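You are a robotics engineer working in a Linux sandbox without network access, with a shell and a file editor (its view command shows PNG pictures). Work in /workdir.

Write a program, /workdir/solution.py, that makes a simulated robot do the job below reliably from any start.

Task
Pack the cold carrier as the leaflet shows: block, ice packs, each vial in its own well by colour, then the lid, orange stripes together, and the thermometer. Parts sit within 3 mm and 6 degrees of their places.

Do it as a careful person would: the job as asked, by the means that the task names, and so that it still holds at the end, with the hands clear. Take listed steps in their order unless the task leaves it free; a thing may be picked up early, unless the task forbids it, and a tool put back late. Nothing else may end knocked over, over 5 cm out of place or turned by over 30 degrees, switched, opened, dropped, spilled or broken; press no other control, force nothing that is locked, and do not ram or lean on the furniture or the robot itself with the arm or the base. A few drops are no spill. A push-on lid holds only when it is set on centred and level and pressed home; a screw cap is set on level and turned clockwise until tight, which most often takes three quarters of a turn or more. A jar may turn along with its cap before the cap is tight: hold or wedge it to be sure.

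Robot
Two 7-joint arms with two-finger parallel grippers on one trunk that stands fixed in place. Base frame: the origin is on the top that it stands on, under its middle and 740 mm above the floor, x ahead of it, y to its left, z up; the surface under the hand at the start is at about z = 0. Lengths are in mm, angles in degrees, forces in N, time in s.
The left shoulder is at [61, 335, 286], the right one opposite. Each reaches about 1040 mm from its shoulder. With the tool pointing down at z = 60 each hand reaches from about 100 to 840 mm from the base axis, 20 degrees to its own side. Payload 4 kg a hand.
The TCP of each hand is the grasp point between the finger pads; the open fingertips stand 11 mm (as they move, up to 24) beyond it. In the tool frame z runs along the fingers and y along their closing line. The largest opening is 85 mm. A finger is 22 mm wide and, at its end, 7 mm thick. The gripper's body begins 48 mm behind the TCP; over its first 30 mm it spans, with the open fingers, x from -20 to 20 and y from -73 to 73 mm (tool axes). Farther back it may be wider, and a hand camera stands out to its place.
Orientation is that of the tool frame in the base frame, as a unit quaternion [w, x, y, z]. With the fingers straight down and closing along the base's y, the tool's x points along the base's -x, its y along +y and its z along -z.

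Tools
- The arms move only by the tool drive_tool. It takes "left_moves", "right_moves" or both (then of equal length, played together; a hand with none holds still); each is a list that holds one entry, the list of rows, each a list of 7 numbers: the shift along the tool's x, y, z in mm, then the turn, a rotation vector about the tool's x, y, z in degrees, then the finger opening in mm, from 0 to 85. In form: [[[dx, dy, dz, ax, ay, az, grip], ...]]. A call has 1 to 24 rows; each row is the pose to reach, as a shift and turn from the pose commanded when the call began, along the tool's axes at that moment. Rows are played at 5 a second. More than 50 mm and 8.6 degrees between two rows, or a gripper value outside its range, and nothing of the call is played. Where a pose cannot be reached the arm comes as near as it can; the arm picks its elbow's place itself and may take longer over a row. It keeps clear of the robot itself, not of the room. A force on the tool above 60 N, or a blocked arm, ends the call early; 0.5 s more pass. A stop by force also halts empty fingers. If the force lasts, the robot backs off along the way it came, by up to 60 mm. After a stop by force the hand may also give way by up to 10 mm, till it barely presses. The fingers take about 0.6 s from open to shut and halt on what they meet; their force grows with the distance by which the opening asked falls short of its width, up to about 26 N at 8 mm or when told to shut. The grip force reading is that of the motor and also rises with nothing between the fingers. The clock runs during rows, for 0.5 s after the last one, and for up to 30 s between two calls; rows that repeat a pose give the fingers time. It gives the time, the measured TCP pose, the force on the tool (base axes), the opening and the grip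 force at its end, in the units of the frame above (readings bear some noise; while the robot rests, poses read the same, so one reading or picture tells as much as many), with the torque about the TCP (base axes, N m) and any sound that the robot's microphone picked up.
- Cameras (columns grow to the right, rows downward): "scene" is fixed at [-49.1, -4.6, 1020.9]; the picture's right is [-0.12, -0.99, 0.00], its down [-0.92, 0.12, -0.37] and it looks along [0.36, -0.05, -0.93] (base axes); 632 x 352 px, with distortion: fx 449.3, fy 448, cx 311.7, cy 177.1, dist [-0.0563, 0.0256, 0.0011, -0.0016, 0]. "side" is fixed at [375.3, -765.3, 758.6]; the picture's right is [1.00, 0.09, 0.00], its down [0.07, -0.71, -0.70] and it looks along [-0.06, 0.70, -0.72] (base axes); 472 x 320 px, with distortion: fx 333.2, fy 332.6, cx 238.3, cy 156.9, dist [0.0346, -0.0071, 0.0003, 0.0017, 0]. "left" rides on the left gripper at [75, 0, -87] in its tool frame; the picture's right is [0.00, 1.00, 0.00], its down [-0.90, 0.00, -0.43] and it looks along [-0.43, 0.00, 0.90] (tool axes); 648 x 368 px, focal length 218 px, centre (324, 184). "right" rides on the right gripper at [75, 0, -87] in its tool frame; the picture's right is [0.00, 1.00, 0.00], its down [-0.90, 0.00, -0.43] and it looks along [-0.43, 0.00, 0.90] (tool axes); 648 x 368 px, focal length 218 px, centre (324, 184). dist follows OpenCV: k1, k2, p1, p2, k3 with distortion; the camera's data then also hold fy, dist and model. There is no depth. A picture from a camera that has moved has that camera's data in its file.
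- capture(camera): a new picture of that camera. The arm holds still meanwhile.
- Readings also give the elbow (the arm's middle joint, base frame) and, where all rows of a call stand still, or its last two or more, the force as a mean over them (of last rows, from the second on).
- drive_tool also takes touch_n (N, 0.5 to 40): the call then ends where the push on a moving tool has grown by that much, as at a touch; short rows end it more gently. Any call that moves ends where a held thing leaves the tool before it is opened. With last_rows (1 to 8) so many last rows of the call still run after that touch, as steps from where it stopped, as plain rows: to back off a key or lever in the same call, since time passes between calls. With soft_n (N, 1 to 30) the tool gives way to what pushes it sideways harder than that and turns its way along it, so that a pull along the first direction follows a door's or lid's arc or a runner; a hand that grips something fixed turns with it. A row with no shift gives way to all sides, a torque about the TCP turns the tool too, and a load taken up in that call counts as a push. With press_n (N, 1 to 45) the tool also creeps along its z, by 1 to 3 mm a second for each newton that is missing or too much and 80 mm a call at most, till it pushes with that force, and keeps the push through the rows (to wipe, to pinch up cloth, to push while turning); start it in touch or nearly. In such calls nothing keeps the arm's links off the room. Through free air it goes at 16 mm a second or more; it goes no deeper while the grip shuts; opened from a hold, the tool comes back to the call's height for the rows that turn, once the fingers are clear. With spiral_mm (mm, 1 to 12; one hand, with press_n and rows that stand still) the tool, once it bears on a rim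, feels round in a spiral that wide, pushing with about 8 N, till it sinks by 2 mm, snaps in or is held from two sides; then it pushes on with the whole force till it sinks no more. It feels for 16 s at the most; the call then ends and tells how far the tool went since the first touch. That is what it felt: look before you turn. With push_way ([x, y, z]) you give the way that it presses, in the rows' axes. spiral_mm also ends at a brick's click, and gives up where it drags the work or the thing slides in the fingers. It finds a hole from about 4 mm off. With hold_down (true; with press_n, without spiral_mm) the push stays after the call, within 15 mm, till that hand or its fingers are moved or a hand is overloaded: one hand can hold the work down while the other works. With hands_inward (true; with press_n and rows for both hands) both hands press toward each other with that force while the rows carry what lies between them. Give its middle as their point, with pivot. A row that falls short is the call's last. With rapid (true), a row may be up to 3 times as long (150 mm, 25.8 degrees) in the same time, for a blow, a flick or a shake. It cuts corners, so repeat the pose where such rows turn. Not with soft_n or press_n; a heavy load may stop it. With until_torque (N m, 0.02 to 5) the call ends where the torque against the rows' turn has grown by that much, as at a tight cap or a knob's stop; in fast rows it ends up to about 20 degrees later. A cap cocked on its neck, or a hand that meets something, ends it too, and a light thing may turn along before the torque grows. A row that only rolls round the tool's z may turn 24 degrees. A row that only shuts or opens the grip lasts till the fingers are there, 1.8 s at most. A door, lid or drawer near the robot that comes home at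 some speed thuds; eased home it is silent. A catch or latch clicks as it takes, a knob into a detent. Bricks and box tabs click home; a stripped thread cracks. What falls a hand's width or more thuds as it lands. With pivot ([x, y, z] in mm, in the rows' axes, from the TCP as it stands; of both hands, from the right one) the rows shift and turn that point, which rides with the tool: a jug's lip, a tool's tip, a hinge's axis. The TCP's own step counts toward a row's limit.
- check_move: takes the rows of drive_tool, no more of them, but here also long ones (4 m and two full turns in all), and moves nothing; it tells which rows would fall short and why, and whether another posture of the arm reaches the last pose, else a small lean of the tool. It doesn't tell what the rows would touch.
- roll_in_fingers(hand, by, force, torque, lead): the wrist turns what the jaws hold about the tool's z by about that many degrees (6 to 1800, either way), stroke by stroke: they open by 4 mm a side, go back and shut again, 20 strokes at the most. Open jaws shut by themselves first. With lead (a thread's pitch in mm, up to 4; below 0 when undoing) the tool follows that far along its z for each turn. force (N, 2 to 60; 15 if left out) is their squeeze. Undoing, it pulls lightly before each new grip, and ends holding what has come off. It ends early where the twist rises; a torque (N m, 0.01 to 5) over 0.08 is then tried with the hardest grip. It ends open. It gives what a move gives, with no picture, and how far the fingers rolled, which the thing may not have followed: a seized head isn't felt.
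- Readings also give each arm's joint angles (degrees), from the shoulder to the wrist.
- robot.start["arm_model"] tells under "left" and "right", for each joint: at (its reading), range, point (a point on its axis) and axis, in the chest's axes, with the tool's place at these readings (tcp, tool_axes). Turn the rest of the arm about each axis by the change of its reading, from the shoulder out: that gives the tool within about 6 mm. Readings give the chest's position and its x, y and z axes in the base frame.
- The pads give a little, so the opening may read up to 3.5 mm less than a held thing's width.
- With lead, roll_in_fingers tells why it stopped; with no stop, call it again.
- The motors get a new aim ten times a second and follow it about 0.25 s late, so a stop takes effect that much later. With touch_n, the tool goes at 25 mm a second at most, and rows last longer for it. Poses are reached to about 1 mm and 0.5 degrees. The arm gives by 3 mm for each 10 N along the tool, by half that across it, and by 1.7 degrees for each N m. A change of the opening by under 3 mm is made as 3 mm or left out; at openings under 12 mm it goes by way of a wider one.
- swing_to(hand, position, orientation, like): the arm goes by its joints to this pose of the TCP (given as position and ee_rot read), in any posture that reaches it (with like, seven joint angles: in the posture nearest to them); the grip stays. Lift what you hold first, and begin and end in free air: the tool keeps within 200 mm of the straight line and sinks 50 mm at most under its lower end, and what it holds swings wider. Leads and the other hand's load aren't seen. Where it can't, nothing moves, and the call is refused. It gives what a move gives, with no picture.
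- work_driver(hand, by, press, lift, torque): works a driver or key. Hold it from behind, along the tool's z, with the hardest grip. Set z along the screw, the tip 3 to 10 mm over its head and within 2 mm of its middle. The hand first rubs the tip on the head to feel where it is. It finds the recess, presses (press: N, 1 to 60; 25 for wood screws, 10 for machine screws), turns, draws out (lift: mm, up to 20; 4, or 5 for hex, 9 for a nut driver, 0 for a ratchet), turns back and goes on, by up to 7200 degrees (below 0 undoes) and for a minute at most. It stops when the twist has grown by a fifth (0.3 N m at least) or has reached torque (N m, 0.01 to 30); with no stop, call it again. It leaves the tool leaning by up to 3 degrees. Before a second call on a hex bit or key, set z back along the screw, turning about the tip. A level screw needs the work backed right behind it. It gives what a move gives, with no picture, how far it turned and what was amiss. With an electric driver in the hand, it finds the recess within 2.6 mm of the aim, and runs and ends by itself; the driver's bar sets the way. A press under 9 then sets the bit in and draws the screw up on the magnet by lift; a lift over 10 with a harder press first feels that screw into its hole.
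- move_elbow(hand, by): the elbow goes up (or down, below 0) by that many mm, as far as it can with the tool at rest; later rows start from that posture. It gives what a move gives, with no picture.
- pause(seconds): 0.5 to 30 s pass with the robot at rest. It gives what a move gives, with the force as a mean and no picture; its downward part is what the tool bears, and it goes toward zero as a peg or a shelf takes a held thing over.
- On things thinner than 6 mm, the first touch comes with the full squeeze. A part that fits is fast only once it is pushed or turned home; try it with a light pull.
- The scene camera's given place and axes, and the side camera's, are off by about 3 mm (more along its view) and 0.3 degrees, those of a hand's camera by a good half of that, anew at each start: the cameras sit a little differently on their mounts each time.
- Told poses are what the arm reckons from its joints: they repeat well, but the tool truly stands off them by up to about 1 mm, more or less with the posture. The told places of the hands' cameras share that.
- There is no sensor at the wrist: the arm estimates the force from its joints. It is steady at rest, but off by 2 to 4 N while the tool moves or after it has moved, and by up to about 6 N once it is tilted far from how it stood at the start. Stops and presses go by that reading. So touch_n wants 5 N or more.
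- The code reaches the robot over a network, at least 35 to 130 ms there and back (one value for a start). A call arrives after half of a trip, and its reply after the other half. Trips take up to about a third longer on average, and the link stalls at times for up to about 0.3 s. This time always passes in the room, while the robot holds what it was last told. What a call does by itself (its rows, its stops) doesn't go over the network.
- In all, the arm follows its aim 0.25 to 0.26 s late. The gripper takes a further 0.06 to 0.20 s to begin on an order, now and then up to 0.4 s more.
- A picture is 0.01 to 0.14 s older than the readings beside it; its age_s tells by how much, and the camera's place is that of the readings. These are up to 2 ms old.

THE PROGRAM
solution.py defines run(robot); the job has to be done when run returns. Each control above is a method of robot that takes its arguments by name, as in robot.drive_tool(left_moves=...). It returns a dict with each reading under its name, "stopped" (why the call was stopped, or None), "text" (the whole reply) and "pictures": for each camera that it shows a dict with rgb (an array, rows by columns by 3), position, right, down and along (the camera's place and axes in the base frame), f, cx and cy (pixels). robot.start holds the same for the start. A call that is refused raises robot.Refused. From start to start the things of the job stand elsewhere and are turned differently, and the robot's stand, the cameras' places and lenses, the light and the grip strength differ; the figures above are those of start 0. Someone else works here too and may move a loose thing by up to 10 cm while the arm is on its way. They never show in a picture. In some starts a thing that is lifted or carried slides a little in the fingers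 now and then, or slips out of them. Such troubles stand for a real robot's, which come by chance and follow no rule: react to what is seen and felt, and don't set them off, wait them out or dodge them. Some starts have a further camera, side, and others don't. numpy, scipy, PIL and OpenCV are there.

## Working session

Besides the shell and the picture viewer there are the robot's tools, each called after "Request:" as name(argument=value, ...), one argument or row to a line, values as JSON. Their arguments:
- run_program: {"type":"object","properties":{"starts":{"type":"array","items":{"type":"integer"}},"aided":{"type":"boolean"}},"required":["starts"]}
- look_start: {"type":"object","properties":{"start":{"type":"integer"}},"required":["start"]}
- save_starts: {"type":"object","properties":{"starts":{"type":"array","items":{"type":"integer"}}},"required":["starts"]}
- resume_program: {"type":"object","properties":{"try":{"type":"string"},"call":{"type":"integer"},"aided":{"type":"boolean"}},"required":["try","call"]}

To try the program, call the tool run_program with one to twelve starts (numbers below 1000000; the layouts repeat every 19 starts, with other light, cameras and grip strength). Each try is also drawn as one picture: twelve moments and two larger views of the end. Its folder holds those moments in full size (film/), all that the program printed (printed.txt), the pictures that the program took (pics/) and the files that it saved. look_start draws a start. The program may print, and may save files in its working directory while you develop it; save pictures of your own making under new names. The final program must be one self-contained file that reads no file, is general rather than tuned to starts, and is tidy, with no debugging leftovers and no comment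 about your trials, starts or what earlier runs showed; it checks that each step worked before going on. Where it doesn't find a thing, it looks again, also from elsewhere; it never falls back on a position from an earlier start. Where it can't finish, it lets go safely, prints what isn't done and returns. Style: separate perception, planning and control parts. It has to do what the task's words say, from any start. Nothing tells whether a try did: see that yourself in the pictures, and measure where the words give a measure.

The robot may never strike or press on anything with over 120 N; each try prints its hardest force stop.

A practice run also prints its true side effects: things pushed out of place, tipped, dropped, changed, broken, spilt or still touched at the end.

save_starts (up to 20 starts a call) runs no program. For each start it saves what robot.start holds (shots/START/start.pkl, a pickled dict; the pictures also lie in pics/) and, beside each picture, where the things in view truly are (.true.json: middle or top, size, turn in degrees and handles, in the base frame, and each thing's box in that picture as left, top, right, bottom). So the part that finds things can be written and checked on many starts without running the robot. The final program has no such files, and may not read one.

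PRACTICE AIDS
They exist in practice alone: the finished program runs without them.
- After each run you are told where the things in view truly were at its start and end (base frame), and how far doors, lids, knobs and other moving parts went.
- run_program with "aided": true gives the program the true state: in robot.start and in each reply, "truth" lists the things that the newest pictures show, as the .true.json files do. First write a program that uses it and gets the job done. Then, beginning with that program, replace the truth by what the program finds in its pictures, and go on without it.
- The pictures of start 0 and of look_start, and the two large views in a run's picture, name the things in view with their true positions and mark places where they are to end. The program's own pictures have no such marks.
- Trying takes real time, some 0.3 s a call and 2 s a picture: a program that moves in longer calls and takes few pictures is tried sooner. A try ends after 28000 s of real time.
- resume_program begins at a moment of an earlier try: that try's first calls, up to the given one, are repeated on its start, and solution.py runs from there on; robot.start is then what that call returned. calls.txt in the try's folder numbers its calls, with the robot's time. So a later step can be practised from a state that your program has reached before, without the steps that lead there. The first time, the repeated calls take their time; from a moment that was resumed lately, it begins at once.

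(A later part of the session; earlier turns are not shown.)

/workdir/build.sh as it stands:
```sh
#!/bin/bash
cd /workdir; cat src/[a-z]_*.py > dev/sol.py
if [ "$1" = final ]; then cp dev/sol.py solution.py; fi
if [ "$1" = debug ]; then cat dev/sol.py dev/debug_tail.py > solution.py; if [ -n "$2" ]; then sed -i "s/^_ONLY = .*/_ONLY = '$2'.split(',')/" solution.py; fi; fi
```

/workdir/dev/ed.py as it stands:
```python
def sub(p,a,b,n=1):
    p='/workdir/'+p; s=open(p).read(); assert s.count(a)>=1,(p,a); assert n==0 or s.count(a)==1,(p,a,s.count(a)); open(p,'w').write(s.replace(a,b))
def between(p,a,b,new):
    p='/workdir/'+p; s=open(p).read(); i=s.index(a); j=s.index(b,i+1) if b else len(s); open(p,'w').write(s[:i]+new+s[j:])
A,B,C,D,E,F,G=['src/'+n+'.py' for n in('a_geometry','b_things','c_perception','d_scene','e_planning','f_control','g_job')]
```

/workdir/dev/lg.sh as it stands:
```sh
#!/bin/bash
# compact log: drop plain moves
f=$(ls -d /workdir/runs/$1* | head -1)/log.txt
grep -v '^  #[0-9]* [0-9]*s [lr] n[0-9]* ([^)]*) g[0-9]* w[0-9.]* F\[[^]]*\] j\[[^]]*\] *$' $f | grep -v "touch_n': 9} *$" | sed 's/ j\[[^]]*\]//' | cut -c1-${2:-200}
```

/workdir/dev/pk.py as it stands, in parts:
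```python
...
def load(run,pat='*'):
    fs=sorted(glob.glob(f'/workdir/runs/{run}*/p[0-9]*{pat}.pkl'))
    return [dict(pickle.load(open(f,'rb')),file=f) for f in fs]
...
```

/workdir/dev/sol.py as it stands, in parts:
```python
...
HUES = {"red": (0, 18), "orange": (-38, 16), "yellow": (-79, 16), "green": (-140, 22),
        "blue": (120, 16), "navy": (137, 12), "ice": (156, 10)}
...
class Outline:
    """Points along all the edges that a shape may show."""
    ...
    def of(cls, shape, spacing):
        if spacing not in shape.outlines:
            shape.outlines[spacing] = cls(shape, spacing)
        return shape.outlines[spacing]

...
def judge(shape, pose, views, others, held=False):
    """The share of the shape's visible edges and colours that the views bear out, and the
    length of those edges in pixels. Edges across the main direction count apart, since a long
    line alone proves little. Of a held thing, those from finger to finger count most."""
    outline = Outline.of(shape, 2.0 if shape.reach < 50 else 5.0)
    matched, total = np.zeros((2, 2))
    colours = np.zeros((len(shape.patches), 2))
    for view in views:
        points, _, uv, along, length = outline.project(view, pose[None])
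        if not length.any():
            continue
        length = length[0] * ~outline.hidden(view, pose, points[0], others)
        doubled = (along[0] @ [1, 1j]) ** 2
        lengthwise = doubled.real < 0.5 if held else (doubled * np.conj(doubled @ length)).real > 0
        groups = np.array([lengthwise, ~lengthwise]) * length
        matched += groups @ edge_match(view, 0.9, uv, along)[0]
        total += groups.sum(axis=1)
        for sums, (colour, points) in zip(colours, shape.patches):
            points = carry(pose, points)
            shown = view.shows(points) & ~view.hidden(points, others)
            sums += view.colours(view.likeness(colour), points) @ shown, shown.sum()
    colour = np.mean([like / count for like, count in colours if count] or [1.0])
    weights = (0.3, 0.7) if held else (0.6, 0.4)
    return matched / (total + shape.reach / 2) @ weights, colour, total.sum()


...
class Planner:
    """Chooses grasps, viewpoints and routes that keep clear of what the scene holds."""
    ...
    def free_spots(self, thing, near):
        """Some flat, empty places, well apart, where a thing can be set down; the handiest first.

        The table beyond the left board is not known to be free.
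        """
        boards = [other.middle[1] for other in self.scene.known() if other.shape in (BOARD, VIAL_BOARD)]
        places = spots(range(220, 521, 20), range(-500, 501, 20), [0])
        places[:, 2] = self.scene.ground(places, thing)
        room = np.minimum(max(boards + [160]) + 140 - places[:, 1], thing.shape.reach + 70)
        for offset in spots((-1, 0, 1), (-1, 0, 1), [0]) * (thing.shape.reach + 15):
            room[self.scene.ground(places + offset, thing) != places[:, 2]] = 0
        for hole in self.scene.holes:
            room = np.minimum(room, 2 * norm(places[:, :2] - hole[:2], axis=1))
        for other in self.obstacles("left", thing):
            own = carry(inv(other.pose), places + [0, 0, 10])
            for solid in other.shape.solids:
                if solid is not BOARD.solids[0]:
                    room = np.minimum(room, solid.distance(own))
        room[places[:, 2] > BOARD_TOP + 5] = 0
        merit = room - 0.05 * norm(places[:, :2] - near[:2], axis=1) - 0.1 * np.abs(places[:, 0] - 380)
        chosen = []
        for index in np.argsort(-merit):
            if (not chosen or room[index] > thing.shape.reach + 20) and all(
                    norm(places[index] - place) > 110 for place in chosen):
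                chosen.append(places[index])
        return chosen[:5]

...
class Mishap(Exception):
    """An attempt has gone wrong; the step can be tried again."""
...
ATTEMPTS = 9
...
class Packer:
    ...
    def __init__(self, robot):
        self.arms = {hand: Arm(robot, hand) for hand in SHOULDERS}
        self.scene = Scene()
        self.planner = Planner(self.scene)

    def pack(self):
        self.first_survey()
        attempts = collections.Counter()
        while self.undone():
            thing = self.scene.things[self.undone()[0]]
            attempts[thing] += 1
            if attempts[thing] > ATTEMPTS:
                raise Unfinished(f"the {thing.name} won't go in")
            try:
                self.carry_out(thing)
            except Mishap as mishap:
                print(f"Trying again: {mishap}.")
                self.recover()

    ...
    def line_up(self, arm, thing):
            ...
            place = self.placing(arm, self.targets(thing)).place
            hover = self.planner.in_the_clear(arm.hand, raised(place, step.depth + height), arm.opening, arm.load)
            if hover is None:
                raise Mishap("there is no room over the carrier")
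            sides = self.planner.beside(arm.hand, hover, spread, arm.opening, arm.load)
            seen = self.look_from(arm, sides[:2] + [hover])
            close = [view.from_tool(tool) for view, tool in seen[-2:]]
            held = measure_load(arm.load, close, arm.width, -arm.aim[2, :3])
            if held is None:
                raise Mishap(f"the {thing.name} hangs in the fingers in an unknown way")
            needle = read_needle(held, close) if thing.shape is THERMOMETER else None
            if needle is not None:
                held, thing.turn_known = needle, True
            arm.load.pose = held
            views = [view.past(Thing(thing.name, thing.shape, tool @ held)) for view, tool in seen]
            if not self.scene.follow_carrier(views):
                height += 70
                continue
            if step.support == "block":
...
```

Request:
run_program(
  starts=[9,10,11,12,4,13],
  aided=true,
)

```text
start 9: the program ran to its end; ended at 627 s after 436 calls; force stops 0; side effects: none; picture: runs/017_start9/film.png
truly, at the start (base frame, mm): cold carrier base middle [189.0, -48.0, 26.0], turned 46.0 degrees; cold block middle [376.0, -215.0, 37.0], turned 12.0 degrees; cold carrier lid middle [367.0, 237.0, 63.0], turned 0.0 degrees; frozen vial middle [262.0, -233.0, 29.0], turned -90.0 degrees; frozen vial middle [262.0, -308.0, 29.0], turned -90.0 degrees; frozen vial middle [262.0, -383.0, 29.0], turned -90.0 degrees; frozen vial middle [197.0, -233.0, 29.0], turned -90.0 degrees; frozen vial middle [139.0, -347.0, 25.0], turned 113.0 degrees; frozen vial middle [225.0, -474.0, 25.0], turned -148.0 degrees; ice pack middle [207.0, 258.0, 37.0], turned -90.0 degrees; ice pack middle [207.0, 158.0,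 37.0], turned -90.0 degrees; dial thermometer middle [483.0, -307.0, 24.0], turned 48.0 degrees; cold carrier leaflet middle [544.0, -50.0, 133.0], turned -90.0 degrees; ice pack board middle [287.0, 208.0, 8.0], turned -90.0 degrees; vial board middle [287.0, -308.0, 19.0], turned -90.0 degrees
truly, at the end (base frame, mm): cold carrier base middle [189.0, -48.0, 26.0], turned 46.0 degrees; cold block middle [188.0, -48.0, 45.0], turned 46.0 degrees; cold carrier lid middle [189.0, -48.0, 89.0], turned 46.0 degrees; frozen vial middle [198.0, -57.0, 65.0], turned -4.0 degrees; frozen vial middle [222.0, -32.0, 65.0], turned -7.0 degrees; frozen vial middle [155.0, -62.0, 65.0], turned -3.0 degrees; frozen vial middle [179.0, -38.0, 65.0], turned -90.0 degrees; frozen vial middle [202.0, -13.0, 65.0], turned 175.0 degrees; frozen vial middle [174.0, -82.0, 65.0], turned 19.0 degrees; ice pack middle [236.0, 0.0, 49.0], turned -134.0 degrees; dial thermometer middle [203.0, 17.0, 102.0], turned 46.0 degrees; teal t-shirt middle [304.0, 480.0, 49.0], its own corners (two of the hem, then the upper outer ends) [[313.0, 387.0, 10.0], [285.0, 490.0, 7.0], [434.0, 399.0, 17.0], [244.0, 412.0, 6.0]], the middle of its top edge [336.0, 589.0, 10.0], 12% lying open; laundry basket middle [327.0, 488.0, 43.0], turned 0.0 degrees; vial board middle [287.0, -308.0, 19.0], turned -90.0 degrees
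Trying again: the fingers didn't close on the lid.
The carrier is packed.
calls 436 time 626.6 cpu 105

start 10: the program ran to its end; ended at 546 s after 397 calls; force stops 0; side effects: none; picture: runs/017_start10/film.png
truly, at the start (base frame, mm): cold carrier base middle [373.0, 193.0, 26.0], turned -7.0 degrees; cold block middle [455.0, -27.0, 37.0], turned 118.0 degrees; cold carrier lid middle [497.0, 452.0, 63.0], turned -178.0 degrees; frozen vial middle [353.0, -31.0, 29.0], turned -89.0 degrees; frozen vial middle [354.0, -106.0, 29.0], turned -89.0 degrees; frozen vial middle [417.0, -255.0, 25.0], turned -22.0 degrees; frozen vial middle [288.0, -32.0, 29.0], turned -89.0 degrees; frozen vial middle [289.0, -107.0, 29.0], turned -89.0 degrees; frozen vial middle [364.0, -259.0, 25.0], turned -147.0 degrees; ice pack middle [300.0, 470.0, 37.0], turned -90.0 degrees; ice pack middle [301.0, 370.0, 37.0], turned -90.0 degrees; dial thermometer middle [595.0, -79.0, 16.0], turned -86.0 degrees; vial board middle [379.0, -106.0, 19.0], turned -89.0 degrees; teal t-shirt middle [404.0, 680.0, 49.0], its own corners (two of the hem, then the upper outer ends) [[413.0, 587.0, 10.0], [385.0, 690.0, 7.0], [534.0, 599.0, 17.0], [344.0, 612.0, 6.0]], the middle of its top edge [436.0, 789.0, 10.0], 12% lying open; ice pack board middle [380.0, 421.0, 8.0], turned -90.0 degrees; cold carrier leaflet middle [644.0, 150.0, 133.0], turned -90.0 degrees
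truly, at the end (base frame, mm): cold carrier base middle [374.0, 193.0, 26.0], turned -7.0 degrees; cold block middle [373.0, 194.0, 45.0], turned 173.0 degrees; cold carrier lid middle [372.0, 192.0, 89.0], turned -7.0 degrees; frozen vial middle [372.0, 179.0, 65.0], turned -105.0 degrees; frozen vial middle [405.0, 176.0, 65.0], turned -58.0 degrees; frozen vial middle [341.0, 211.0, 65.0], turned 27.0 degrees; frozen vial middle [375.0, 208.0, 65.0], turned -54.0 degrees; frozen vial middle [409.0, 204.0, 65.0], turned -41.0 degrees; frozen vial middle [338.0, 185.0, 65.0], turned -110.0 degrees; ice pack middle [306.0, 202.0, 49.0], turned 173.0 degrees; ice pack middle [442.0, 185.0, 49.0], turned 173.0 degrees; dial thermometer middle [432.0, 219.0, 102.0], turned -7.0 degrees; teal t-shirt middle [404.0, 680.0, 49.0], its own corners (two of the hem, then the upper outer ends) [[413.0, 587.0, 10.0], [385.0, 690.0, 7.0], [534.0, 599.0, 17.0], [344.0, 612.0, 6.0]], the middle of its top edge [436.0, 789.0, 10.0], 12% lying open; laundry basket middle [427.0, 688.0, 43.0], turned 0.0 degrees; ice pack board middle [380.0, 421.0, 8.0], turned -90.0 degrees
The carrier is packed.
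calls 397 time 546.4 cpu 102

start 11: the program ran to its end; ended at 570 s after 424 calls; force stops 0; side effects: none; picture: runs/017_start11/film.png
truly, at the start (base frame, mm): cold carrier base middle [373.0, -60.0, 26.0], turned -158.0 degrees; cold block middle [436.0, -237.0, 37.0], turned 85.0 degrees; cold carrier lid middle [422.0, 223.0, 63.0], turned -99.0 degrees; frozen vial middle [362.0, -233.0, 29.0], turned -90.0 degrees; frozen vial middle [362.0, -308.0, 29.0], turned -90.0 degrees; frozen vial middle [373.0, -456.0, 25.0], turned -86.0 degrees; frozen vial middle [297.0, -233.0, 29.0], turned -90.0 degrees; frozen vial middle [238.0, -320.0, 25.0], turned -66.0 degrees; frozen vial middle [297.0, -383.0, 29.0], turned -90.0 degrees; ice pack middle [297.0, 237.0, 37.0], turned -85.0 degrees; ice pack middle [305.0, 137.0, 37.0], turned -85.0 degrees; dial thermometer middle [524.0, -449.0, 16.0], turned -97.0 degrees; vial board middle [387.0, -308.0, 19.0], turned -90.0 degrees; cold carrier leaflet middle [644.0, -50.0, 133.0], turned -90.0 degrees; ice pack board middle [381.0, 194.0, 8.0], turned -85.0 degrees
truly, at the end (base frame, mm): cold carrier base middle [373.0, -61.0, 26.0], turned -157.0 degrees; cold block middle [372.0, -61.0, 45.0], turned 23.0 degrees; cold carrier lid middle [373.0, -60.0, 89.0], turned -157.0 degrees; frozen vial middle [367.0, -47.0, 65.0], turned -68.0 degrees; frozen vial middle [335.0, -61.0, 65.0], turned -44.0 degrees; frozen vial middle [409.0, -60.0, 65.0], turned -31.0 degrees; frozen vial middle [378.0, -73.0, 65.0], turned -81.0 degrees; frozen vial middle [346.0, -87.0, 65.0], turned -38.0 degrees; frozen vial middle [398.0, -34.0, 65.0], turned -2.0 degrees; ice pack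 middle [310.0, -89.0, 49.0], turned -157.0 degrees; ice pack middle [435.0, -34.0, 49.0], turned -157.0 degrees; dial thermometer middle [335.0, -114.0, 102.0], turned -160.0 degrees; teal t-shirt middle [404.0, 480.0, 49.0], its own corners (two of the hem, then the upper outer ends) [[413.0, 387.0, 10.0], [385.0, 490.0, 7.0], [534.0, 399.0, 17.0], [344.0, 412.0, 6.0]], the middle of its top edge [436.0, 589.0, 10.0], 12% lying open; laundry basket middle [427.0, 488.0, 43.0], turned 0.0 degrees; vial board middle [387.0, -308.0, 19.0], turned -90.0 degrees
The carrier is packed.
calls 424 time 570.3 cpu 107

start 12: the program ran to its end; ended at 508 s after 401 calls; force stops 0; side effects: none; picture: runs/017_start12/film.png
truly, at the start (base frame, mm): cold carrier base middle [428.0, 188.0, 26.0], turned 177.0 degrees; cold block middle [443.0, -26.0, 37.0], turned 15.0 degrees; cold carrier lid middle [526.0, 439.0, 63.0], turned -3.0 degrees; frozen vial middle [362.0, -33.0, 29.0], turned -90.0 degrees; frozen vial middle [362.0, -108.0, 29.0], turned -90.0 degrees; frozen vial middle [350.0, -260.0, 25.0], turned 141.0 degrees; frozen vial middle [297.0, -33.0, 29.0], turned -90.0 degrees; frozen vial middle [297.0, -108.0, 29.0], turned -90.0 degrees; frozen vial middle [297.0, -183.0, 29.0], turned -90.0 degrees; ice pack middle [307.0, 458.0, 37.0], turned -90.0 degrees; ice pack middle [307.0, 358.0, 37.0], turned -90.0 degrees; dial thermometer middle [530.0, -194.0, 19.0], turned -53.0 degrees; teal t-shirt middle [404.0, 680.0, 49.0], its own corners (two of the hem, then the upper outer ends) [[413.0, 587.0, 10.0], [385.0, 690.0, 7.0], [534.0, 599.0, 17.0], [344.0, 612.0, 6.0]], the middle of its top edge [436.0, 789.0, 10.0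], 12% lying open; laundry basket middle [427.0, 688.0, 43.0], turned 0.0 degrees; ice pack board middle [387.0, 408.0, 8.0], turned -90.0 degrees; vial board middle [387.0, -108.0, 19.0], turned -90.0 degrees
truly, at the end (base frame, mm): cold carrier base middle [428.0, 188.0, 26.0], turned 177.0 degrees; cold block middle [429.0, 188.0, 45.0], turned -4.0 degrees; cold carrier lid middle [526.0, 439.0, 63.0], turned -3.0 degrees; frozen vial middle [362.0, -33.0, 29.0], turned -90.0 degrees; frozen vial middle [362.0, -108.0, 29.0], turned -90.0 degrees; frozen vial middle [462.0, 173.0, 65.0], turned -170.0 degrees; frozen vial middle [428.0, 174.0, 65.0], turned -55.0 degrees; frozen vial middle [461.0, -20.0, 41.0], turned -72.0 degrees; frozen vial middle [297.0, -183.0, 29.0], turned -90.0 degrees; ice pack middle [497.0, 183.0, 49.0], turned 177.0 degrees; ice pack middle [361.0, 192.0, 49.0], turned 177.0 degrees; dial thermometer middle [530.0, -194.0, 19.0], turned -53.0 degrees; teal t-shirt middle [404.0, 680.0, 49.0], its own corners (two of the hem, then the upper outer ends) [[413.0, 587.0, 10.0], [385.0, 690.0, 7.0], [534.0, 599.0, 17.0], [344.0, 612.0, 6.0]], the middle of its top edge [436.0, 789.0, 10.0], 12% lying open; laundry basket middle [427.0, 688.0, 43.0], turned 0.0 degrees; ice pack board middle [387.0, 408.0, 8.0], turned -90.0 degrees
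Trying again: the white vial hangs in the fingers in an unknown way.
Trying again: the white vial hangs in the fingers in an unknown way.
Trying again: the white vial hangs in the fingers in an unknown way.
Trying again: the white vial hangs in the fingers in an unknown way.
Trying again: the white vial hangs in the fingers in an unknown way.
Trying again: the white vial hangs in the fingers in an unknown way.
Trying again: the white vial hangs in the fingers in an unknown way.
Trying again: the white vial hangs in the fingers in an unknown way.
Trying again: the white vial hangs in the fingers in an unknown way.
Stopped: the white vial won't go in. Not done: white vial, yellow vial, black vial, blue vial, lid, thermometer.
calls 401 time 508.2 cpu 93

start 4: the program ran to its end; ended at 653 s after 454 calls; force stops 0; side effects: none; picture: runs/017_start4/film.png
truly, at the start (base frame, mm): cold carrier base middle [325.0, -77.0, 26.0], turned -4.0 degrees; cold block middle [396.0, -228.0, 37.0], turned 110.0 degrees; cold carrier lid middle [399.0, 201.0, 63.0], turned 1.0 degrees; frozen vial middle [297.0, -290.0, 29.0], turned -78.0 degrees; frozen vial middle [313.0, -363.0, 29.0], turned -78.0 degrees; frozen vial middle [328.0, -437.0, 29.0], turned -78.0 degrees; frozen vial middle [233.0, -304.0, 29.0], turned -78.0 degrees; frozen vial middle [249.0, -377.0, 29.0], turned -78.0 degrees; frozen vial middle [193.0, -444.0, 25.0], turned -61.0 degrees; ice pack middle [250.0, 219.0, 37.0], turned -90.0 degrees; ice pack middle [249.0, 119.0, 37.0], turned -90.0 degrees; dial thermometer middle [426.0, -416.0, 28.0], turned -78.0 degrees; vial board middle [337.0, -358.0, 19.0], turned -78.0 degrees; cold carrier leaflet middle [594.0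, -100.0, 133.0], turned -90.0 degrees; ice pack board middle [330.0, 169.0, 8.0], turned -90.0 degrees
truly, at the end (base frame, mm): cold carrier base middle [325.0, -77.0, 26.0], turned -4.0 degrees; cold block middle [324.0, -78.0, 45.0], turned 176.0 degrees; cold carrier lid middle [325.0, -77.0, 89.0], turned -4.0 degrees; frozen vial middle [324.0, -92.0, 65.0], turned -75.0 degrees; frozen vial middle [357.0, -94.0, 65.0], turned -25.0 degrees; frozen vial middle [292.0, -62.0, 65.0], turned -10.0 degrees; frozen vial middle [326.0, -64.0, 65.0], turned -38.0 degrees; frozen vial middle [359.0, -67.0, 65.0], turned -120.0 degrees; frozen vial middle [290.0, -89.0, 65.0], turned 56.0 degrees; ice pack middle [393.0, -83.0, 49.0], turned 176.0 degrees; ice pack middle [257.0, -74.0, 49.0], turned 176.0 degrees; dial thermometer middle [383.0, -47.0, 102.0], turned -5.0 degrees; teal t-shirt middle [354.0, 430.0, 49.0], its own corners (two of the hem, then the upper outer ends) [[363.0, 337.0, 10.0], [335.0, 440.0, 7.0], [484.0, 349.0, 17.0], [294.0, 362.0, 6.0]], the middle of its top edge [386.0, 539.0, 10.0], 12% lying open; laundry basket middle [377.0, 438.0, 43.0], turned 0.0 degrees; vial board middle [337.0, -358.0, 19.0], turned -78.0 degrees
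Trying again: the white vial has slipped.
The carrier is packed.
calls 454 time 652.8 cpu 119

start 13: the program ran to its end; ended at 511 s after 371 calls; force stops 0; side effects: none; picture: runs/017_start13/film.png
truly, at the start (base frame, mm): cold carrier base middle [335.0, -64.0, 26.0], turned 174.0 degrees; cold block middle [462.0, -268.0, 37.0], turned -90.0 degrees; cold carrier lid middle [441.0, 210.0, 63.0], turned -88.0 degrees; frozen vial middle [362.0, -233.0, 29.0], turned -90.0 degrees; frozen vial middle [362.0, -308.0, 29.0], turned -90.0 degrees; frozen vial middle [356.0, -471.0, 25.0], turned 39.0 degrees; frozen vial middle [297.0, -233.0, 29.0], turned -90.0 degrees; frozen vial middle [297.0, -308.0, 29.0], turned -90.0 degrees; frozen vial middle [177.0, -431.0, 25.0], turned 128.0 degrees; ice pack middle [299.0, 255.0, 37.0], turned -88.0 degrees; ice pack middle [303.0, 155.0, 37.0], turned -88.0 degrees; dial thermometer middle [462.0, -383.0, 28.0], turned -90.0 degrees; vial board middle [387.0, -308.0, 19.0], turned -90.0 degrees; ice pack board middle [381.0, 208.0, 8.0], turned -88.0 degrees; cold carrier leaflet middle [644.0, -50.0, 133.0], turned -90.0 degrees; teal t-shirt middle [404.0, 480.0, 49.0], its own corners (two of the hem, then the upper outer ends) [[413.0, 387.0, 10.0], [385.0, 490.0, 7.0], [534.0, 399.0, 17.0], [344.0, 412.0, 6.0]], the middle of its top edge [436.0, 589.0, 10.0], 12% lying open
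truly, at the end (base frame, mm): cold carrier base middle [335.0, -64.0, 26.0], turned 174.0 degrees; cold block middle [336.0, -64.0, 45.0], turned -6.0 degrees; cold carrier lid middle [336.0, -65.0, 89.0], turned 174.0 degrees; frozen vial middle [337.0, -49.0, 65.0], turned -41.0 degrees; frozen vial middle [304.0, -46.0, 65.0], turned -47.0 degrees; frozen vial middle [369.0, -81.0, 65.0], turned 76.0 degrees; frozen vial middle [335.0, -77.0, 65.0], turned -76.0 degrees; frozen vial middle [301.0, -73.0, 65.0], turned -88.0 degrees; frozen vial middle [371.0, -53.0, 65.0], turned -102.0 degrees; ice pack middle [402.0, -72.0, 49.0], turned 174.0 degrees; dial thermometer middle [277.0, -93.0, 102.0], turned 175.0 degrees; teal t-shirt middle [404.0, 480.0, 49.0], its own corners (two of the hem, then the upper outer ends) [[413.0, 387.0, 10.0], [385.0, 490.0, 7.0], [534.0, 399.0, 17.0], [344.0, 412.0, 6.0]], the middle of its top edge [436.0, 589.0, 10.0], 12% lying open; laundry basket middle [427.0, 488.0, 43.0], turned 0.0 degrees; vial board middle [387.0, -308.0, 19.0], turned -90.0 degrees
The carrier is packed.
calls 371 time 511.4 cpu 84
```

```bash
cd /workdir; ls runs/017_start12 | tr '\n' ' '; dev/lg.sh 017_start12 170 | grep -E "^load" | head -14; dev/lg.sh 017_start9 170 | grep -B6 -A6 MISHAP; cut -c1-140 /tmp/m1.txt; cd dev; export OMP_NUM_THREADS=1; k=$(../dev/lg.sh 017_start12 | grep "NOT SEEN" | sed 's/load.\([0-9]*\).*/\1/' | head -2 | tr '\n' ' '); python3 rp.py 017_start12 $k
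```

```text
calls.txt film film.png log.txt pics printed.txt rec.pkl solution.py load[16] kept 0.61 slid 0.63 foot moved [-0.3  0.1  0.5] turn [ 0.  -0.6 -0. ] [427.9,189.5,98.5 t0.5 y-3.7] err(-0.1,-0.5,0.5) true t0 y-3.0 0.1s
load[21] kept 0.47 slid 0.47 foot moved [-0.2  0.2 -0.7] turn [-0.  -0.2  0. ] [495.7,184.4,110.8 t0.2 y-4.1] err(-0.3,0.4,-0.2) true t0 y176.0 0.2s
load[26] kept 0.49 slid 0.49 foot moved [ 0.2 -0.1  0.3] turn [ 0. -0. -0.] [360.4,191.5,110.1 t0.5 y176.1] err(-0.6,-0.5,0.1) true t1 y176.0 0.1s
load[31] kept 0.42 slid 0.42 foot moved [-0.1 -0.1  1. ] turn [-0.  -0.1  0. ] [461.5,170.5,115.3 t0.6 y56.3] err(-0.5,0.5,0.3) true t1 y-170.0 0.2s
load[36] kept 0.53 slid 0.53 foot moved [-0.2 -0.  -0.9] turn [-0.  -0.3 -0. ] [427.6,174.8,117.6 t0.9 y41.2] err(-0.4,-0.2,1.6) true t1 y-55.0 0.2s
load[41] NOT SEEN 0.07 0.07
load[43] NOT SEEN 0.07 0.07
load[45] NOT SEEN 0.09 0.09
load[47] NOT SEEN 0.07 0.07
load[49] NOT SEEN 0.07 0.07
load[51] NOT SEEN 0.07 0.07
load[53] NOT SEEN 0.07 0.07
load[55] NOT SEEN 0.08 0.08
load[57] NOT SEEN 0.09 0.09
find[58] base ok 0.46/0.22 hint 0.46 [188.1,-47.9,26.3 t0.6 y45.9] err(-0.9,0.1,0.3) true t0 y46.0  0.6s
find[59] blue vial ok 0.53/0.00 hint 0.53 [220.6,-31.7,66.6 t0.0 y90.6] err(-1.4,0.3,1.6) true t0 y-7.0  0.1s
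== carry_out lid
== inspect left lid 
find[60] lid ok 0.76/0.29 hint 0.76 [366.5,236.8,62.2 t0.0 y0.3] err(-0.5,-0.2,-0.8) true t0 y0.0  0.5s
== pick left lid c14 pick(366.5,236.8,113.2 l0 y-180) place(187.3,-47.0,139.3 l1 y-134) o38/30
!! MISHAP the fingers didn't close on the lid
== recover 
== carry_out lid
== inspect right lid 
find[61] lid ok 0.75/0.15 hint 0.02 [287.8,274.1,63.1 t0.1 y-0.9] err(-0.2,0.1,0.1) true t0 y-1.0  0.7s
  #338 473s r swing_to n1 (380.1,-332.8,349.8 l0 y-180) g0 w38.0 F[1, 1, 0] {'hand': 'right', 'position': [380.0, -333.0, 350.0], 'orientation': [0.0, 1.0, -6.12323399573
== inspect left lid 
64 7 seed 1 **FAIL the block won't go in calls 127 rows 902 pics 34 swings 0 18s
       DROP block at [ 407. -253.   42.] t90
       block r c763 (240,-31,96 l0 y-90)>(240,-31,96 l0 y-90)
       block r c763 (240,-31,96 l0 y-90)>(240,-31,96 l0 y-90)
70 13 seed 1 ok calls 271 rows 1904 pics 118 swings 0 31s
71 14 seed 1 ok calls 275 rows 2019 pics 115 swings 0 35s
72 15 seed 1 ok calls 275 rows 1933 pics 117 swings 0 54s
/workdir/dev/p1.py:12: RuntimeWarning: invalid value encountered in arccos
  def desc(T): return '(%d,%d,%d l%d y%d)'%(*T[:3,3],np.degrees(np.arccos(-T[2,2])),heading(-T[:,0]))
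Traceback (most recent call last):
  File "/workdir/dev/mock.py", line 116, in <module>
    for s in eval(a[1]): trial(s,seed)
                         ~~~~~^^^^^^^^
  File "/workdir/dev/mock.py", line 106, in trial
    try: P.pack(); res='ok'
         ~~~~~~^^
  File "/workdir/dev/sol.py", line 1658, in pack
    self.carry_out(thing)
    ~~~~~~~~~~~~~~^^^^^^^
  File "/workdir/dev/sol.py", line 1819, in carry_out
    self.pick(arm, thing, transfer)
    ~~~~~~~~~^^^^^^^^^^^^^^^^^^^^^^
  File "/workdir/dev/mock.py", line 79, in pick
    say('pick',thing.name,arm.hand,'c%d'%tr.cost,desc(tr.pick),desc(tr.place)); _pick(self,arm,thing,tr)
                                                 ~~~~^^^^^^^^^
  File "/workdir/dev/p1.py", line 12, in desc
    def desc(T): return '(%d,%d,%d l%d y%d)'%(*T[:3,3],np.degrees(np.arccos(-T[2,2])),heading(-T[:,0]))
                        ~~~~~~~~~~~~~~~~~~~~^~~~~~~~~~~~~~~~~~~~~~~~~~~~~~~~~~~~~~~~~~~~~~~~~~~~~~~~~~~
ValueError: cannot convert float NaN to integer
41 white vial [np.float64(0.07), np.float64(0.07)]
43 white vial [np.float64(0.07), np.float64(0.07)]
```

View /workdir/view/rp.png

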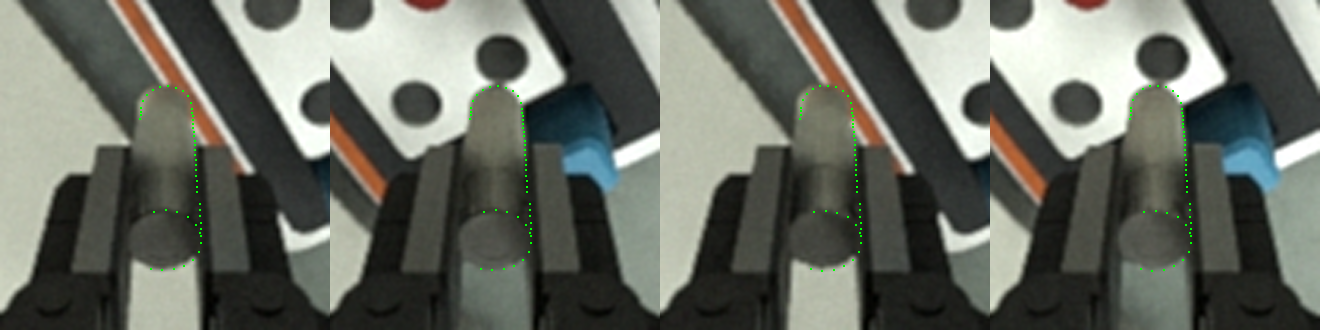

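```bash
cd /workdir/dev; python3 - <<'E'
from ed import *
sub(C,'''    line alone proves little. Of a held thing, those from finger to finger count most."""
    outline = Outline.of(shape, 2.0 if shape.reach < 50 else 5.0)
    matched, total = np.zeros((2, 2))
    colours = np.zeros((len(shape.patches), 2))
''','''    line alone proves little. Of a held thing, those from finger to finger count most, and
    shades of grey not at all, since it is in the hand's shadow."""
    outline = Outline.of(shape, 2.0 if shape.reach < 50 else 5.0)
    patches = [patch for patch in shape.patches if patch[0] in HUES or not held]
    matched, total = np.zeros((2, 2))
    colours = np.zeros((len(patches), 2))
''')
sub(C,'in zip(colours, shape.patches):','in zip(colours, patches):')
sub(G,'''        self.planner = Planner(self.scene)

''','''        self.planner = Planner(self.scene)
        self.attempts = collections.Counter()

''')
sub(G,'''        attempts = collections.Counter()
        while''','''        while''')
sub(G,'''            attempts[thing] += 1
            if attempts[thing] > ATTEMPTS:''','''            self.attempts[thing] += 1
            if self.attempts[thing] > ATTEMPTS:''')
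sub(G,'''            if held is None:
                raise Mishap(f"the {thing.name} hangs in the fingers in an unknown way")
''','''            if held is None and self.attempts[thing] == 1:
                raise Mishap(f"the {thing.name} hangs in the fingers in an unknown way")
            held = arm.load.pose if held is None else held
''')
sub(E,'room[index] > thing.shape.reach + 20)','room[index] > thing.shape.reach + 8)')
sub('dev/p1.py','np.arccos(-T[2,2])','np.arccos(np.clip(-T[2,2],-1,1))')
E
cd ..; ./build.sh debug; cd dev; export OMP_NUM_THREADS=1 OPENBLAS_NUM_THREADS=1; cat lds.py; python3 lds.py 016 017 | tail -40
```

```text
from rp import *
for run in sys.argv[1:]:
  for d in sorted(glob.glob('/workdir/runs/%s*'%run)):
    run_,rec=R(os.path.basename(d))
    for k,r in enumerate(rec):
        if r['kind']!='load': continue
        V=mkviews(run_,r['views']); T=Thing(r['name'],shape_of(r['name']),r['pose']); t=time.time(); p=measure_load(T,V,r['opening'],-r['tool'][2,:3]); (s0,p0),(s1,p1)=measure_load.scores
        if p is None: print(run_,k,r['name'],'NONE %.2f %.2f'%(s0,s1)); continue
        h={'block':42,'lid':94,'thermometer':48}.get(r['name'],50 if 'vial' in r['name'] else 66); W=r['tool']@p; m=carry(W,np.array([0,0,h/2])); m0=carry(r['tool']@r['pose'],np.array([0,0,h/2]))
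        tr=min([t for t in r['truth'] if 'centre' in t],key=lambda t:norm(m-t['centre'])) if r['truth'] else dict(centre=m,tilt=-1)
        print(run_,k,r['name'],'%.2f %.2f'%(s0,s1),'moved',(p[:3,3]-r['pose'][:3,3]).round(1),'%.1f'%apart(p,r['pose'])[1],'err',(m-tr['centre']).round(1),'prior err',(m0-tr['centre']).round(1),'tilt %.1f'%tilt(W),tr['tilt'],'%.1fs'%(time.time()-t))
017_start12 53 white vial 0.28 0.28 moved [ 0.   0.  -0.1] 0.0 err [-1.1 -0.2 -0.6] prior err [-1.1 -0.2 -0.7] tilt 0.6 1 0.2s
017_start12 55 white vial 0.33 0.33 moved [-0.  -0.1  0.3] 0.0 err [-1.1  0.1 -0.7] prior err [-1.1  0.  -0.4] tilt 1.0 1 0.1s
017_start12 57 white vial 0.36 0.36 moved [-0.3  0.  -0.2] 0.5 err [-0.5 -0.5 -0.2] prior err [-0.4 -0.6 -0.4] tilt 1.3 1 0.1s
017_start13 16 block 0.63 0.63 moved [ 0.  -0.2 -0.2] 0.1 err [-0.4 -0.7  1.2] prior err [-0.3 -0.5  1. ] tilt 0.3 0 0.1s
017_start13 21 first ice pack 0.56 0.56 moved [ 0.5 -0.1 -0.1] 0.5 err [0.3 0.8 1.3] prior err [0.3 0.6 1.2] tilt 0.5 1 0.3s
017_start13 26 second ice pack 0.53 0.51 moved [ 0.8  0.  -0.7] 0.2 err [ 0.2  0.5 -0.4] prior err [ 0.3  1.3 -1. ] tilt 0.2 0 0.1s
017_start13 31 green vial 0.49 0.49 moved [-0.1 -0.2  0.1] 0.1 err [ 0.1  0.2 -0.2] prior err [ 0.2  0.  -0.1] tilt 0.5 1 0.2s
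017_start13 36 red vial 0.62 0.62 moved [ 0.   0.1 -0.6] 0.1 err [-0.2 -0.  -0.4] prior err [-0.3  0.  -1. ] tilt 0.5 0 0.2s
017_start13 41 white vial 0.51 0.51 moved [ 0.1  0.  -0.6] 0.3 err [ 0.3 -0.2  0. ] prior err [ 0.2 -0.2 -0.5] tilt 0.5 1 0.1s
017_start13 46 yellow vial 0.45 0.45 moved [-0.3  0.1  0.1] 0.4 err [-0.1  0.5  0. ] prior err [-0.1  0.6 -0. ] tilt 0.8 0 0.3s
017_start13 48 yellow vial 0.42 0.42 moved [-0.2  0.   0.1] 0.4 err [ 0.4 -0.5 -0.1] prior err [ 0.4 -0.4 -0.1] tilt 0.3 0 0.2s
017_start13 53 black vial 0.53 0.55 moved [-1.6  0.2  0.4] 2.5 err [0.8 0.5 0.3] prior err [0.7 1.1 0.4] tilt 2.2 2 0.1s
017_start13 58 blue vial 0.52 0.52 moved [-0.1  0.3 -0.6] 0.1 err [-0.1  0.3 -0.1] prior err [-0.4  0.4 -0.7] tilt 0.3 1 0.2s
017_start13 63 lid 0.65 0.65 moved [-0.1 -0.3 -0. ] 0.1 err [-0.1  0.8 -0.9] prior err [-0.   0.5 -0.9] tilt 0.5 0 0.1s
017_start13 67 thermometer 0.63 0.66 moved [ 1.7 -0.1 -1.3] 2.3 err [ 0.4 -0.6 -0.3] prior err [-0.4 -0.4 -1.6] tilt 2.1 0 0.1s
017_start4 16 block 0.52 0.51 moved [-0.9 -0.   0.4] 1.5 err [ 1.1 -0.3 -0.7] prior err [ 0.8 -0.3 -0.3] tilt 1.4 0 0.1s
017_start4 21 first ice pack 0.23 0.51 moved [0.4 0.2 3.8] 0.3 err [1.1 0.5 1. ] prior err [0.9 0.4 4.8] tilt 0.2 0 0.1s
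017_start4 26 second ice pack 0.53 0.53 moved [0.7 0.1 0.3] 0.6 err [ 0.5 -1.5  0.3] prior err [ 0.6 -1.2  0.6] tilt 0.8 0 0.1s
017_start4 31 green vial 0.53 0.53 moved [-0.7 -0.1 -0.2] 0.9 err [ 1.1 -0.6 -0.6] prior err [ 1.4 -0.6 -1. ] tilt 1.0 0 0.2s
017_start4 36 red vial 0.52 0.52 moved [-0.1  0.2  0.7] 0.2 err [ 0.3  0.7 -1.2] prior err [ 0.4  0.8 -0.5] tilt 0.2 1 0.2s
017_start4 45 white vial 0.32 0.38 moved [12.1 -0.2  9.5] 20.2 err [ 3.2 -7.1  3.8] prior err [ 1.8 -1.2  0.8] tilt 20.5 2 0.1s
017_start4 47 white vial 0.42 0.51 moved [-4.3  0.   6.2] 0.0 err [ 2.5 -8.5 -6.4] prior err [ 2.5 -8.4  1.2] tilt 0.4 19 0.2s
017_start4 49 white vial 0.48 0.48 moved [-0.   0.1  0.1] 0.1 err [ 8.9 -0.1 -6.5] prior err [ 8.8 -0.  -6.3] tilt 0.4 19 0.1s
017_start4 55 white vial 0.49 0.52 moved [ 1.3 -0.6  1.2] 0.1 err [ 0.3  0.6 -0.4] prior err [0.8 0.9 1.3] tilt 0.2 3 0.2s
017_start4 60 yellow vial 0.41 0.41 moved [-0.8 -0.1  0.7] 0.8 err [ 0.2 -0.5 -1. ] prior err [ 0.5  0.  -0.6] tilt 1.3 1 0.2s
017_start4 65 black vial 0.52 0.52 moved [ 0.4 -0.2 -0.1] 0.5 err [ 0.9 -0.2 -0.2] prior err [ 1.  -0.5 -0.2] tilt 0.4 1 0.1s
017_start4 70 blue vial 0.41 0.40 moved [-0.7 -0.  -0.6] 0.7 err [ 1.1 -0.2 -0.3] prior err [ 1.2  0.  -1. ] tilt 1.7 1 0.2s
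017_start4 75 lid 0.64 0.64 moved [-0.1  0.   2.5] 0.1 err [-0.3  1.  -0.9] prior err [-0.3  1.   1.6] tilt 0.8 1 0.2s
017_start4 79 thermometer 0.52 0.52 moved [-0.8 -0.   0.3] 1.1 err [ 1.1 -0.2 -0.3] prior err [ 1.3  0.1 -0. ] tilt 1.2 0 0.1s
017_start9 16 block 0.65 0.67 moved [-0.  -0.1  0. ] 0.8 err [ 0.3 -0.1  0.9] prior err [ 0.2 -0.4  0.9] tilt 0.7 0 0.2s
017_start9 21 first ice pack 0.35 0.37 moved [-2.  -0.3 -0.5] 1.9 err [-1.7  1.  -0.2] prior err [-1.4  0.2 -1. ] tilt 1.9 0 0.2s
017_start9 26 second ice pack 0.53 0.53 moved [ 0.  -0.1  1.4] 0.0 err [-0.3  0.1  0.1] prior err [-0.3  0.1  1.4] tilt 0.3 0 0.3s
017_start9 31 green vial 0.54 0.54 moved [-0.3 -0.1  0.9] 0.5 err [-0.6  0.1 -0.6] prior err [-0.5  0.3  0.2] tilt 0.7 0 0.1s
017_start9 36 red vial 0.47 0.47 moved [-0.4  0.2 -0.5] 0.6 err [-0.5 -0.5 -0.3] prior err [-0.3 -0.6 -0.8] tilt 0.7 1 0.2s
017_start9 41 white vial 0.44 0.43 moved [ 0.5 -0.3 -0.9] 0.5 err [0.3 0.  0.1] prior err [ 0.1 -0.8 -0.2] tilt 0.7 1 0.2s
017_start9 46 yellow vial 0.43 0.43 moved [-0.3 -0.1  0.2] 0.4 err [ 0.4 -0.8 -0.8] prior err [ 0.3 -0.7 -0.7] tilt 0.4 1 0.2s
017_start9 51 black vial 0.47 0.48 moved [-0.8  0.1 -0.8] 0.8 err [-0.7  0.4  0. ] prior err [-0.9  0.6 -0.9] tilt 1.0 0 0.3s
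017_start9 56 blue vial 0.53 0.53 moved [-1.2  0.2 -0.4] 0.8 err [-0.5 -0.2 -0.1] prior err [-1.1  0.1 -0.9] tilt 1.7 1 0.3s
017_start9 63 lid 0.63 0.63 moved [ 0.7 -0.1 -0.4] 0.4 err [-0.5 -0.9 -0.1] prior err [-0.7 -1.2 -0.5] tilt 0.4 0 0.3s
017_start9 68 thermometer 0.46 0.45 moved [0.2 0.2 0.6] 0.4 err [-0.2  0.5 -0.1] prior err [-0.4  0.5  0.4] tilt 0.2 2 0.1s
```

```bash
cd /workdir; dev/lg.sh 017_start4 170 | awk '/carry_out white/{f=1} /carry_out yellow/{f=0} f' | grep -v "^find.*base\|^block\|^==" | head -50; cd dev; export OMP_NUM_THREADS=1; python3 rp.py 017_start4 45 47 49 55
```

```text
find[40] white vial ok 0.58/0.32 hint 0.57 [248.6,-377.7,29.2 t0.0 y6.8] err(-0.4,-0.7,0.2) true t0 y-78.0  1.4s
  #203 283s r n14 (335.0,-232.4,168.9 l19 y-169) g0 w0.0 F[-2, 1, 0]  STOP row 9 (right hand): the held thing left the tool
!! MISHAP the white vial has slipped
find[41] white vial ok 0.49/0.32 hint 0.00 [319.5,-303.4,21.7 t90.0 y22.4] err(-0.5,-0.4,-1.3) true t89 y-64.0  4.7s
find[42] white vial ok 0.41/0.18 hint 0.41 [321.0,-303.5,21.4 t90.0 y-155.6] err(1.0,-0.5,-1.6) true t89 y-64.0  0.9s
find[43] black vial ok 0.59/0.04 hint 0.00 [299.5,-287.2,31.0 t12.2 y-102.0] err(1.5,-0.2,2.0) true t11 y-76.0  0.4s
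  #228 339s r n24 (257.5,78.4,39.5 l0 y-135) g0 w49.5 F[-1, 0, 2] {'touch_n': 6} STOP row 12 (right hand): touch
find[44] white vial ok 0.44/0.21 hint 0.44 [257.0,80.6,20.8 t90.0 y-45.6] err(-1.0,0.6,-2.2) true t89 y46.0  1.3s
load[45] kept 0.32 slid 0.39 foot moved [12.1 -0.2  9.5] turn [-0.  20.2 -0. ] [362.1,-70.9,119.5 t20.5 y101.2] err(3.1,-6.9,4.5) true t2 y-127.0 0.1s
load[47] kept 0.42 slid 0.51 foot moved [-4.3  0.   6.2] turn [ 0. -0.  0.] [360.5,-65.5,109.4 t0.4 y100.9] err(2.5,-8.5,-5.6) true t19 y-128.0 0.2s
load[49] kept 0.48 slid 0.48 foot moved [-0.   0.1  0.1] turn [ 0.  -0.1  0. ] [360.9,-66.1,117.3 t0.4 y176.1] err(8.9,-0.1,-5.7) true t19 y-53.0 0.2s
   place (342.3,-64.3,103.7 l35 y176)
  #268 394s r n5 (342.4,-64.3,143.2 l35 y176) g0 w13.2 F[-2, -1, 1] {'touch_n': 7}
  #269 395s r n5 (342.0,-64.3,133.7 l35 y176) g0 w13.2 F[-2, 2, 1] {'touch_n': 7}
  #270 397s r n15 (342.5,-64.1,122.2 l35 y176) g0 w13.2 F[-1, 1, 2] {'touch_n': 7} STOP row 6 (right hand): touch
  #271 399s r n6 (343.2,-64.3,121.2 l36 y176) g0 w13.2 F[1, 2, 12] {'press_n': 12}
  #272 412s r n6 (357.0,-63.8,92.7 l29 y175) g0 w12.9 F[-1, 0, 3] {'press_n': 12, 'spiral_mm': 4} STOP row 6 (right hand): it sank and bears again, or is held from two si
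find[52] white vial NOT FOUND 0.22/0.00 hint 0.22 [370.6,-62.5,51.8 t11.6 y177.0] err(13.6,-0.5,-20.2) true t89 y-92.0  0.1s
find[53] white vial ok 0.55/0.39 hint 0.22 [360.0,-62.6,72.8 t90.0 y-1.7] err(3.0,-0.6,0.8) true t89 y-92.0  2.3s
find[54] white vial ok 0.64/0.19 hint 0.64 [358.5,-62.3,72.6 t90.0 y176.6] err(1.5,-0.3,0.6) true t89 y-92.0  1.4s
load[55] kept 0.12 slid 0.13 foot moved [ 1.3 -0.6  1.2] turn [ 0.  -0.1 -0. ] [360.3,-66.4,115.3 t0.2 y131.5] err(0.3,0.6,0.3) true t3 y-121.0 0.2s
   place (356.0,-43.6,91.6 l55 y-78)
  #300 452s r n5 (356.2,-43.5,130.0 l55 y-78) g0 w13.2 F[-3, -2, 0] {'touch_n': 7}
  #301 454s r n4 (355.0,-43.2,121.4 l55 y-78) g0 w13.2 F[-2, -2, 0] {'touch_n': 7}
  #302 457s r n15 (355.4,-43.6,91.1 l55 y-78) g0 w13.2 F[0, -1, 0] {'touch_n': 7} STOP row 14 (right hand): touch
find[58] white vial ok 0.60/0.00 hint 0.60 [359.7,-67.0,66.1 t0.0 y132.3] err(0.7,-0.0,1.1) true t0 y-120.0  0.1s
45 white vial [np.float64(0.32), np.float64(0.38)]
47 white vial [np.float64(0.42), np.float64(0.51)]
49 white vial [np.float64(0.48), np.float64(0.48)]
55 white vial [np.float64(0.49), np.float64(0.52)]
```

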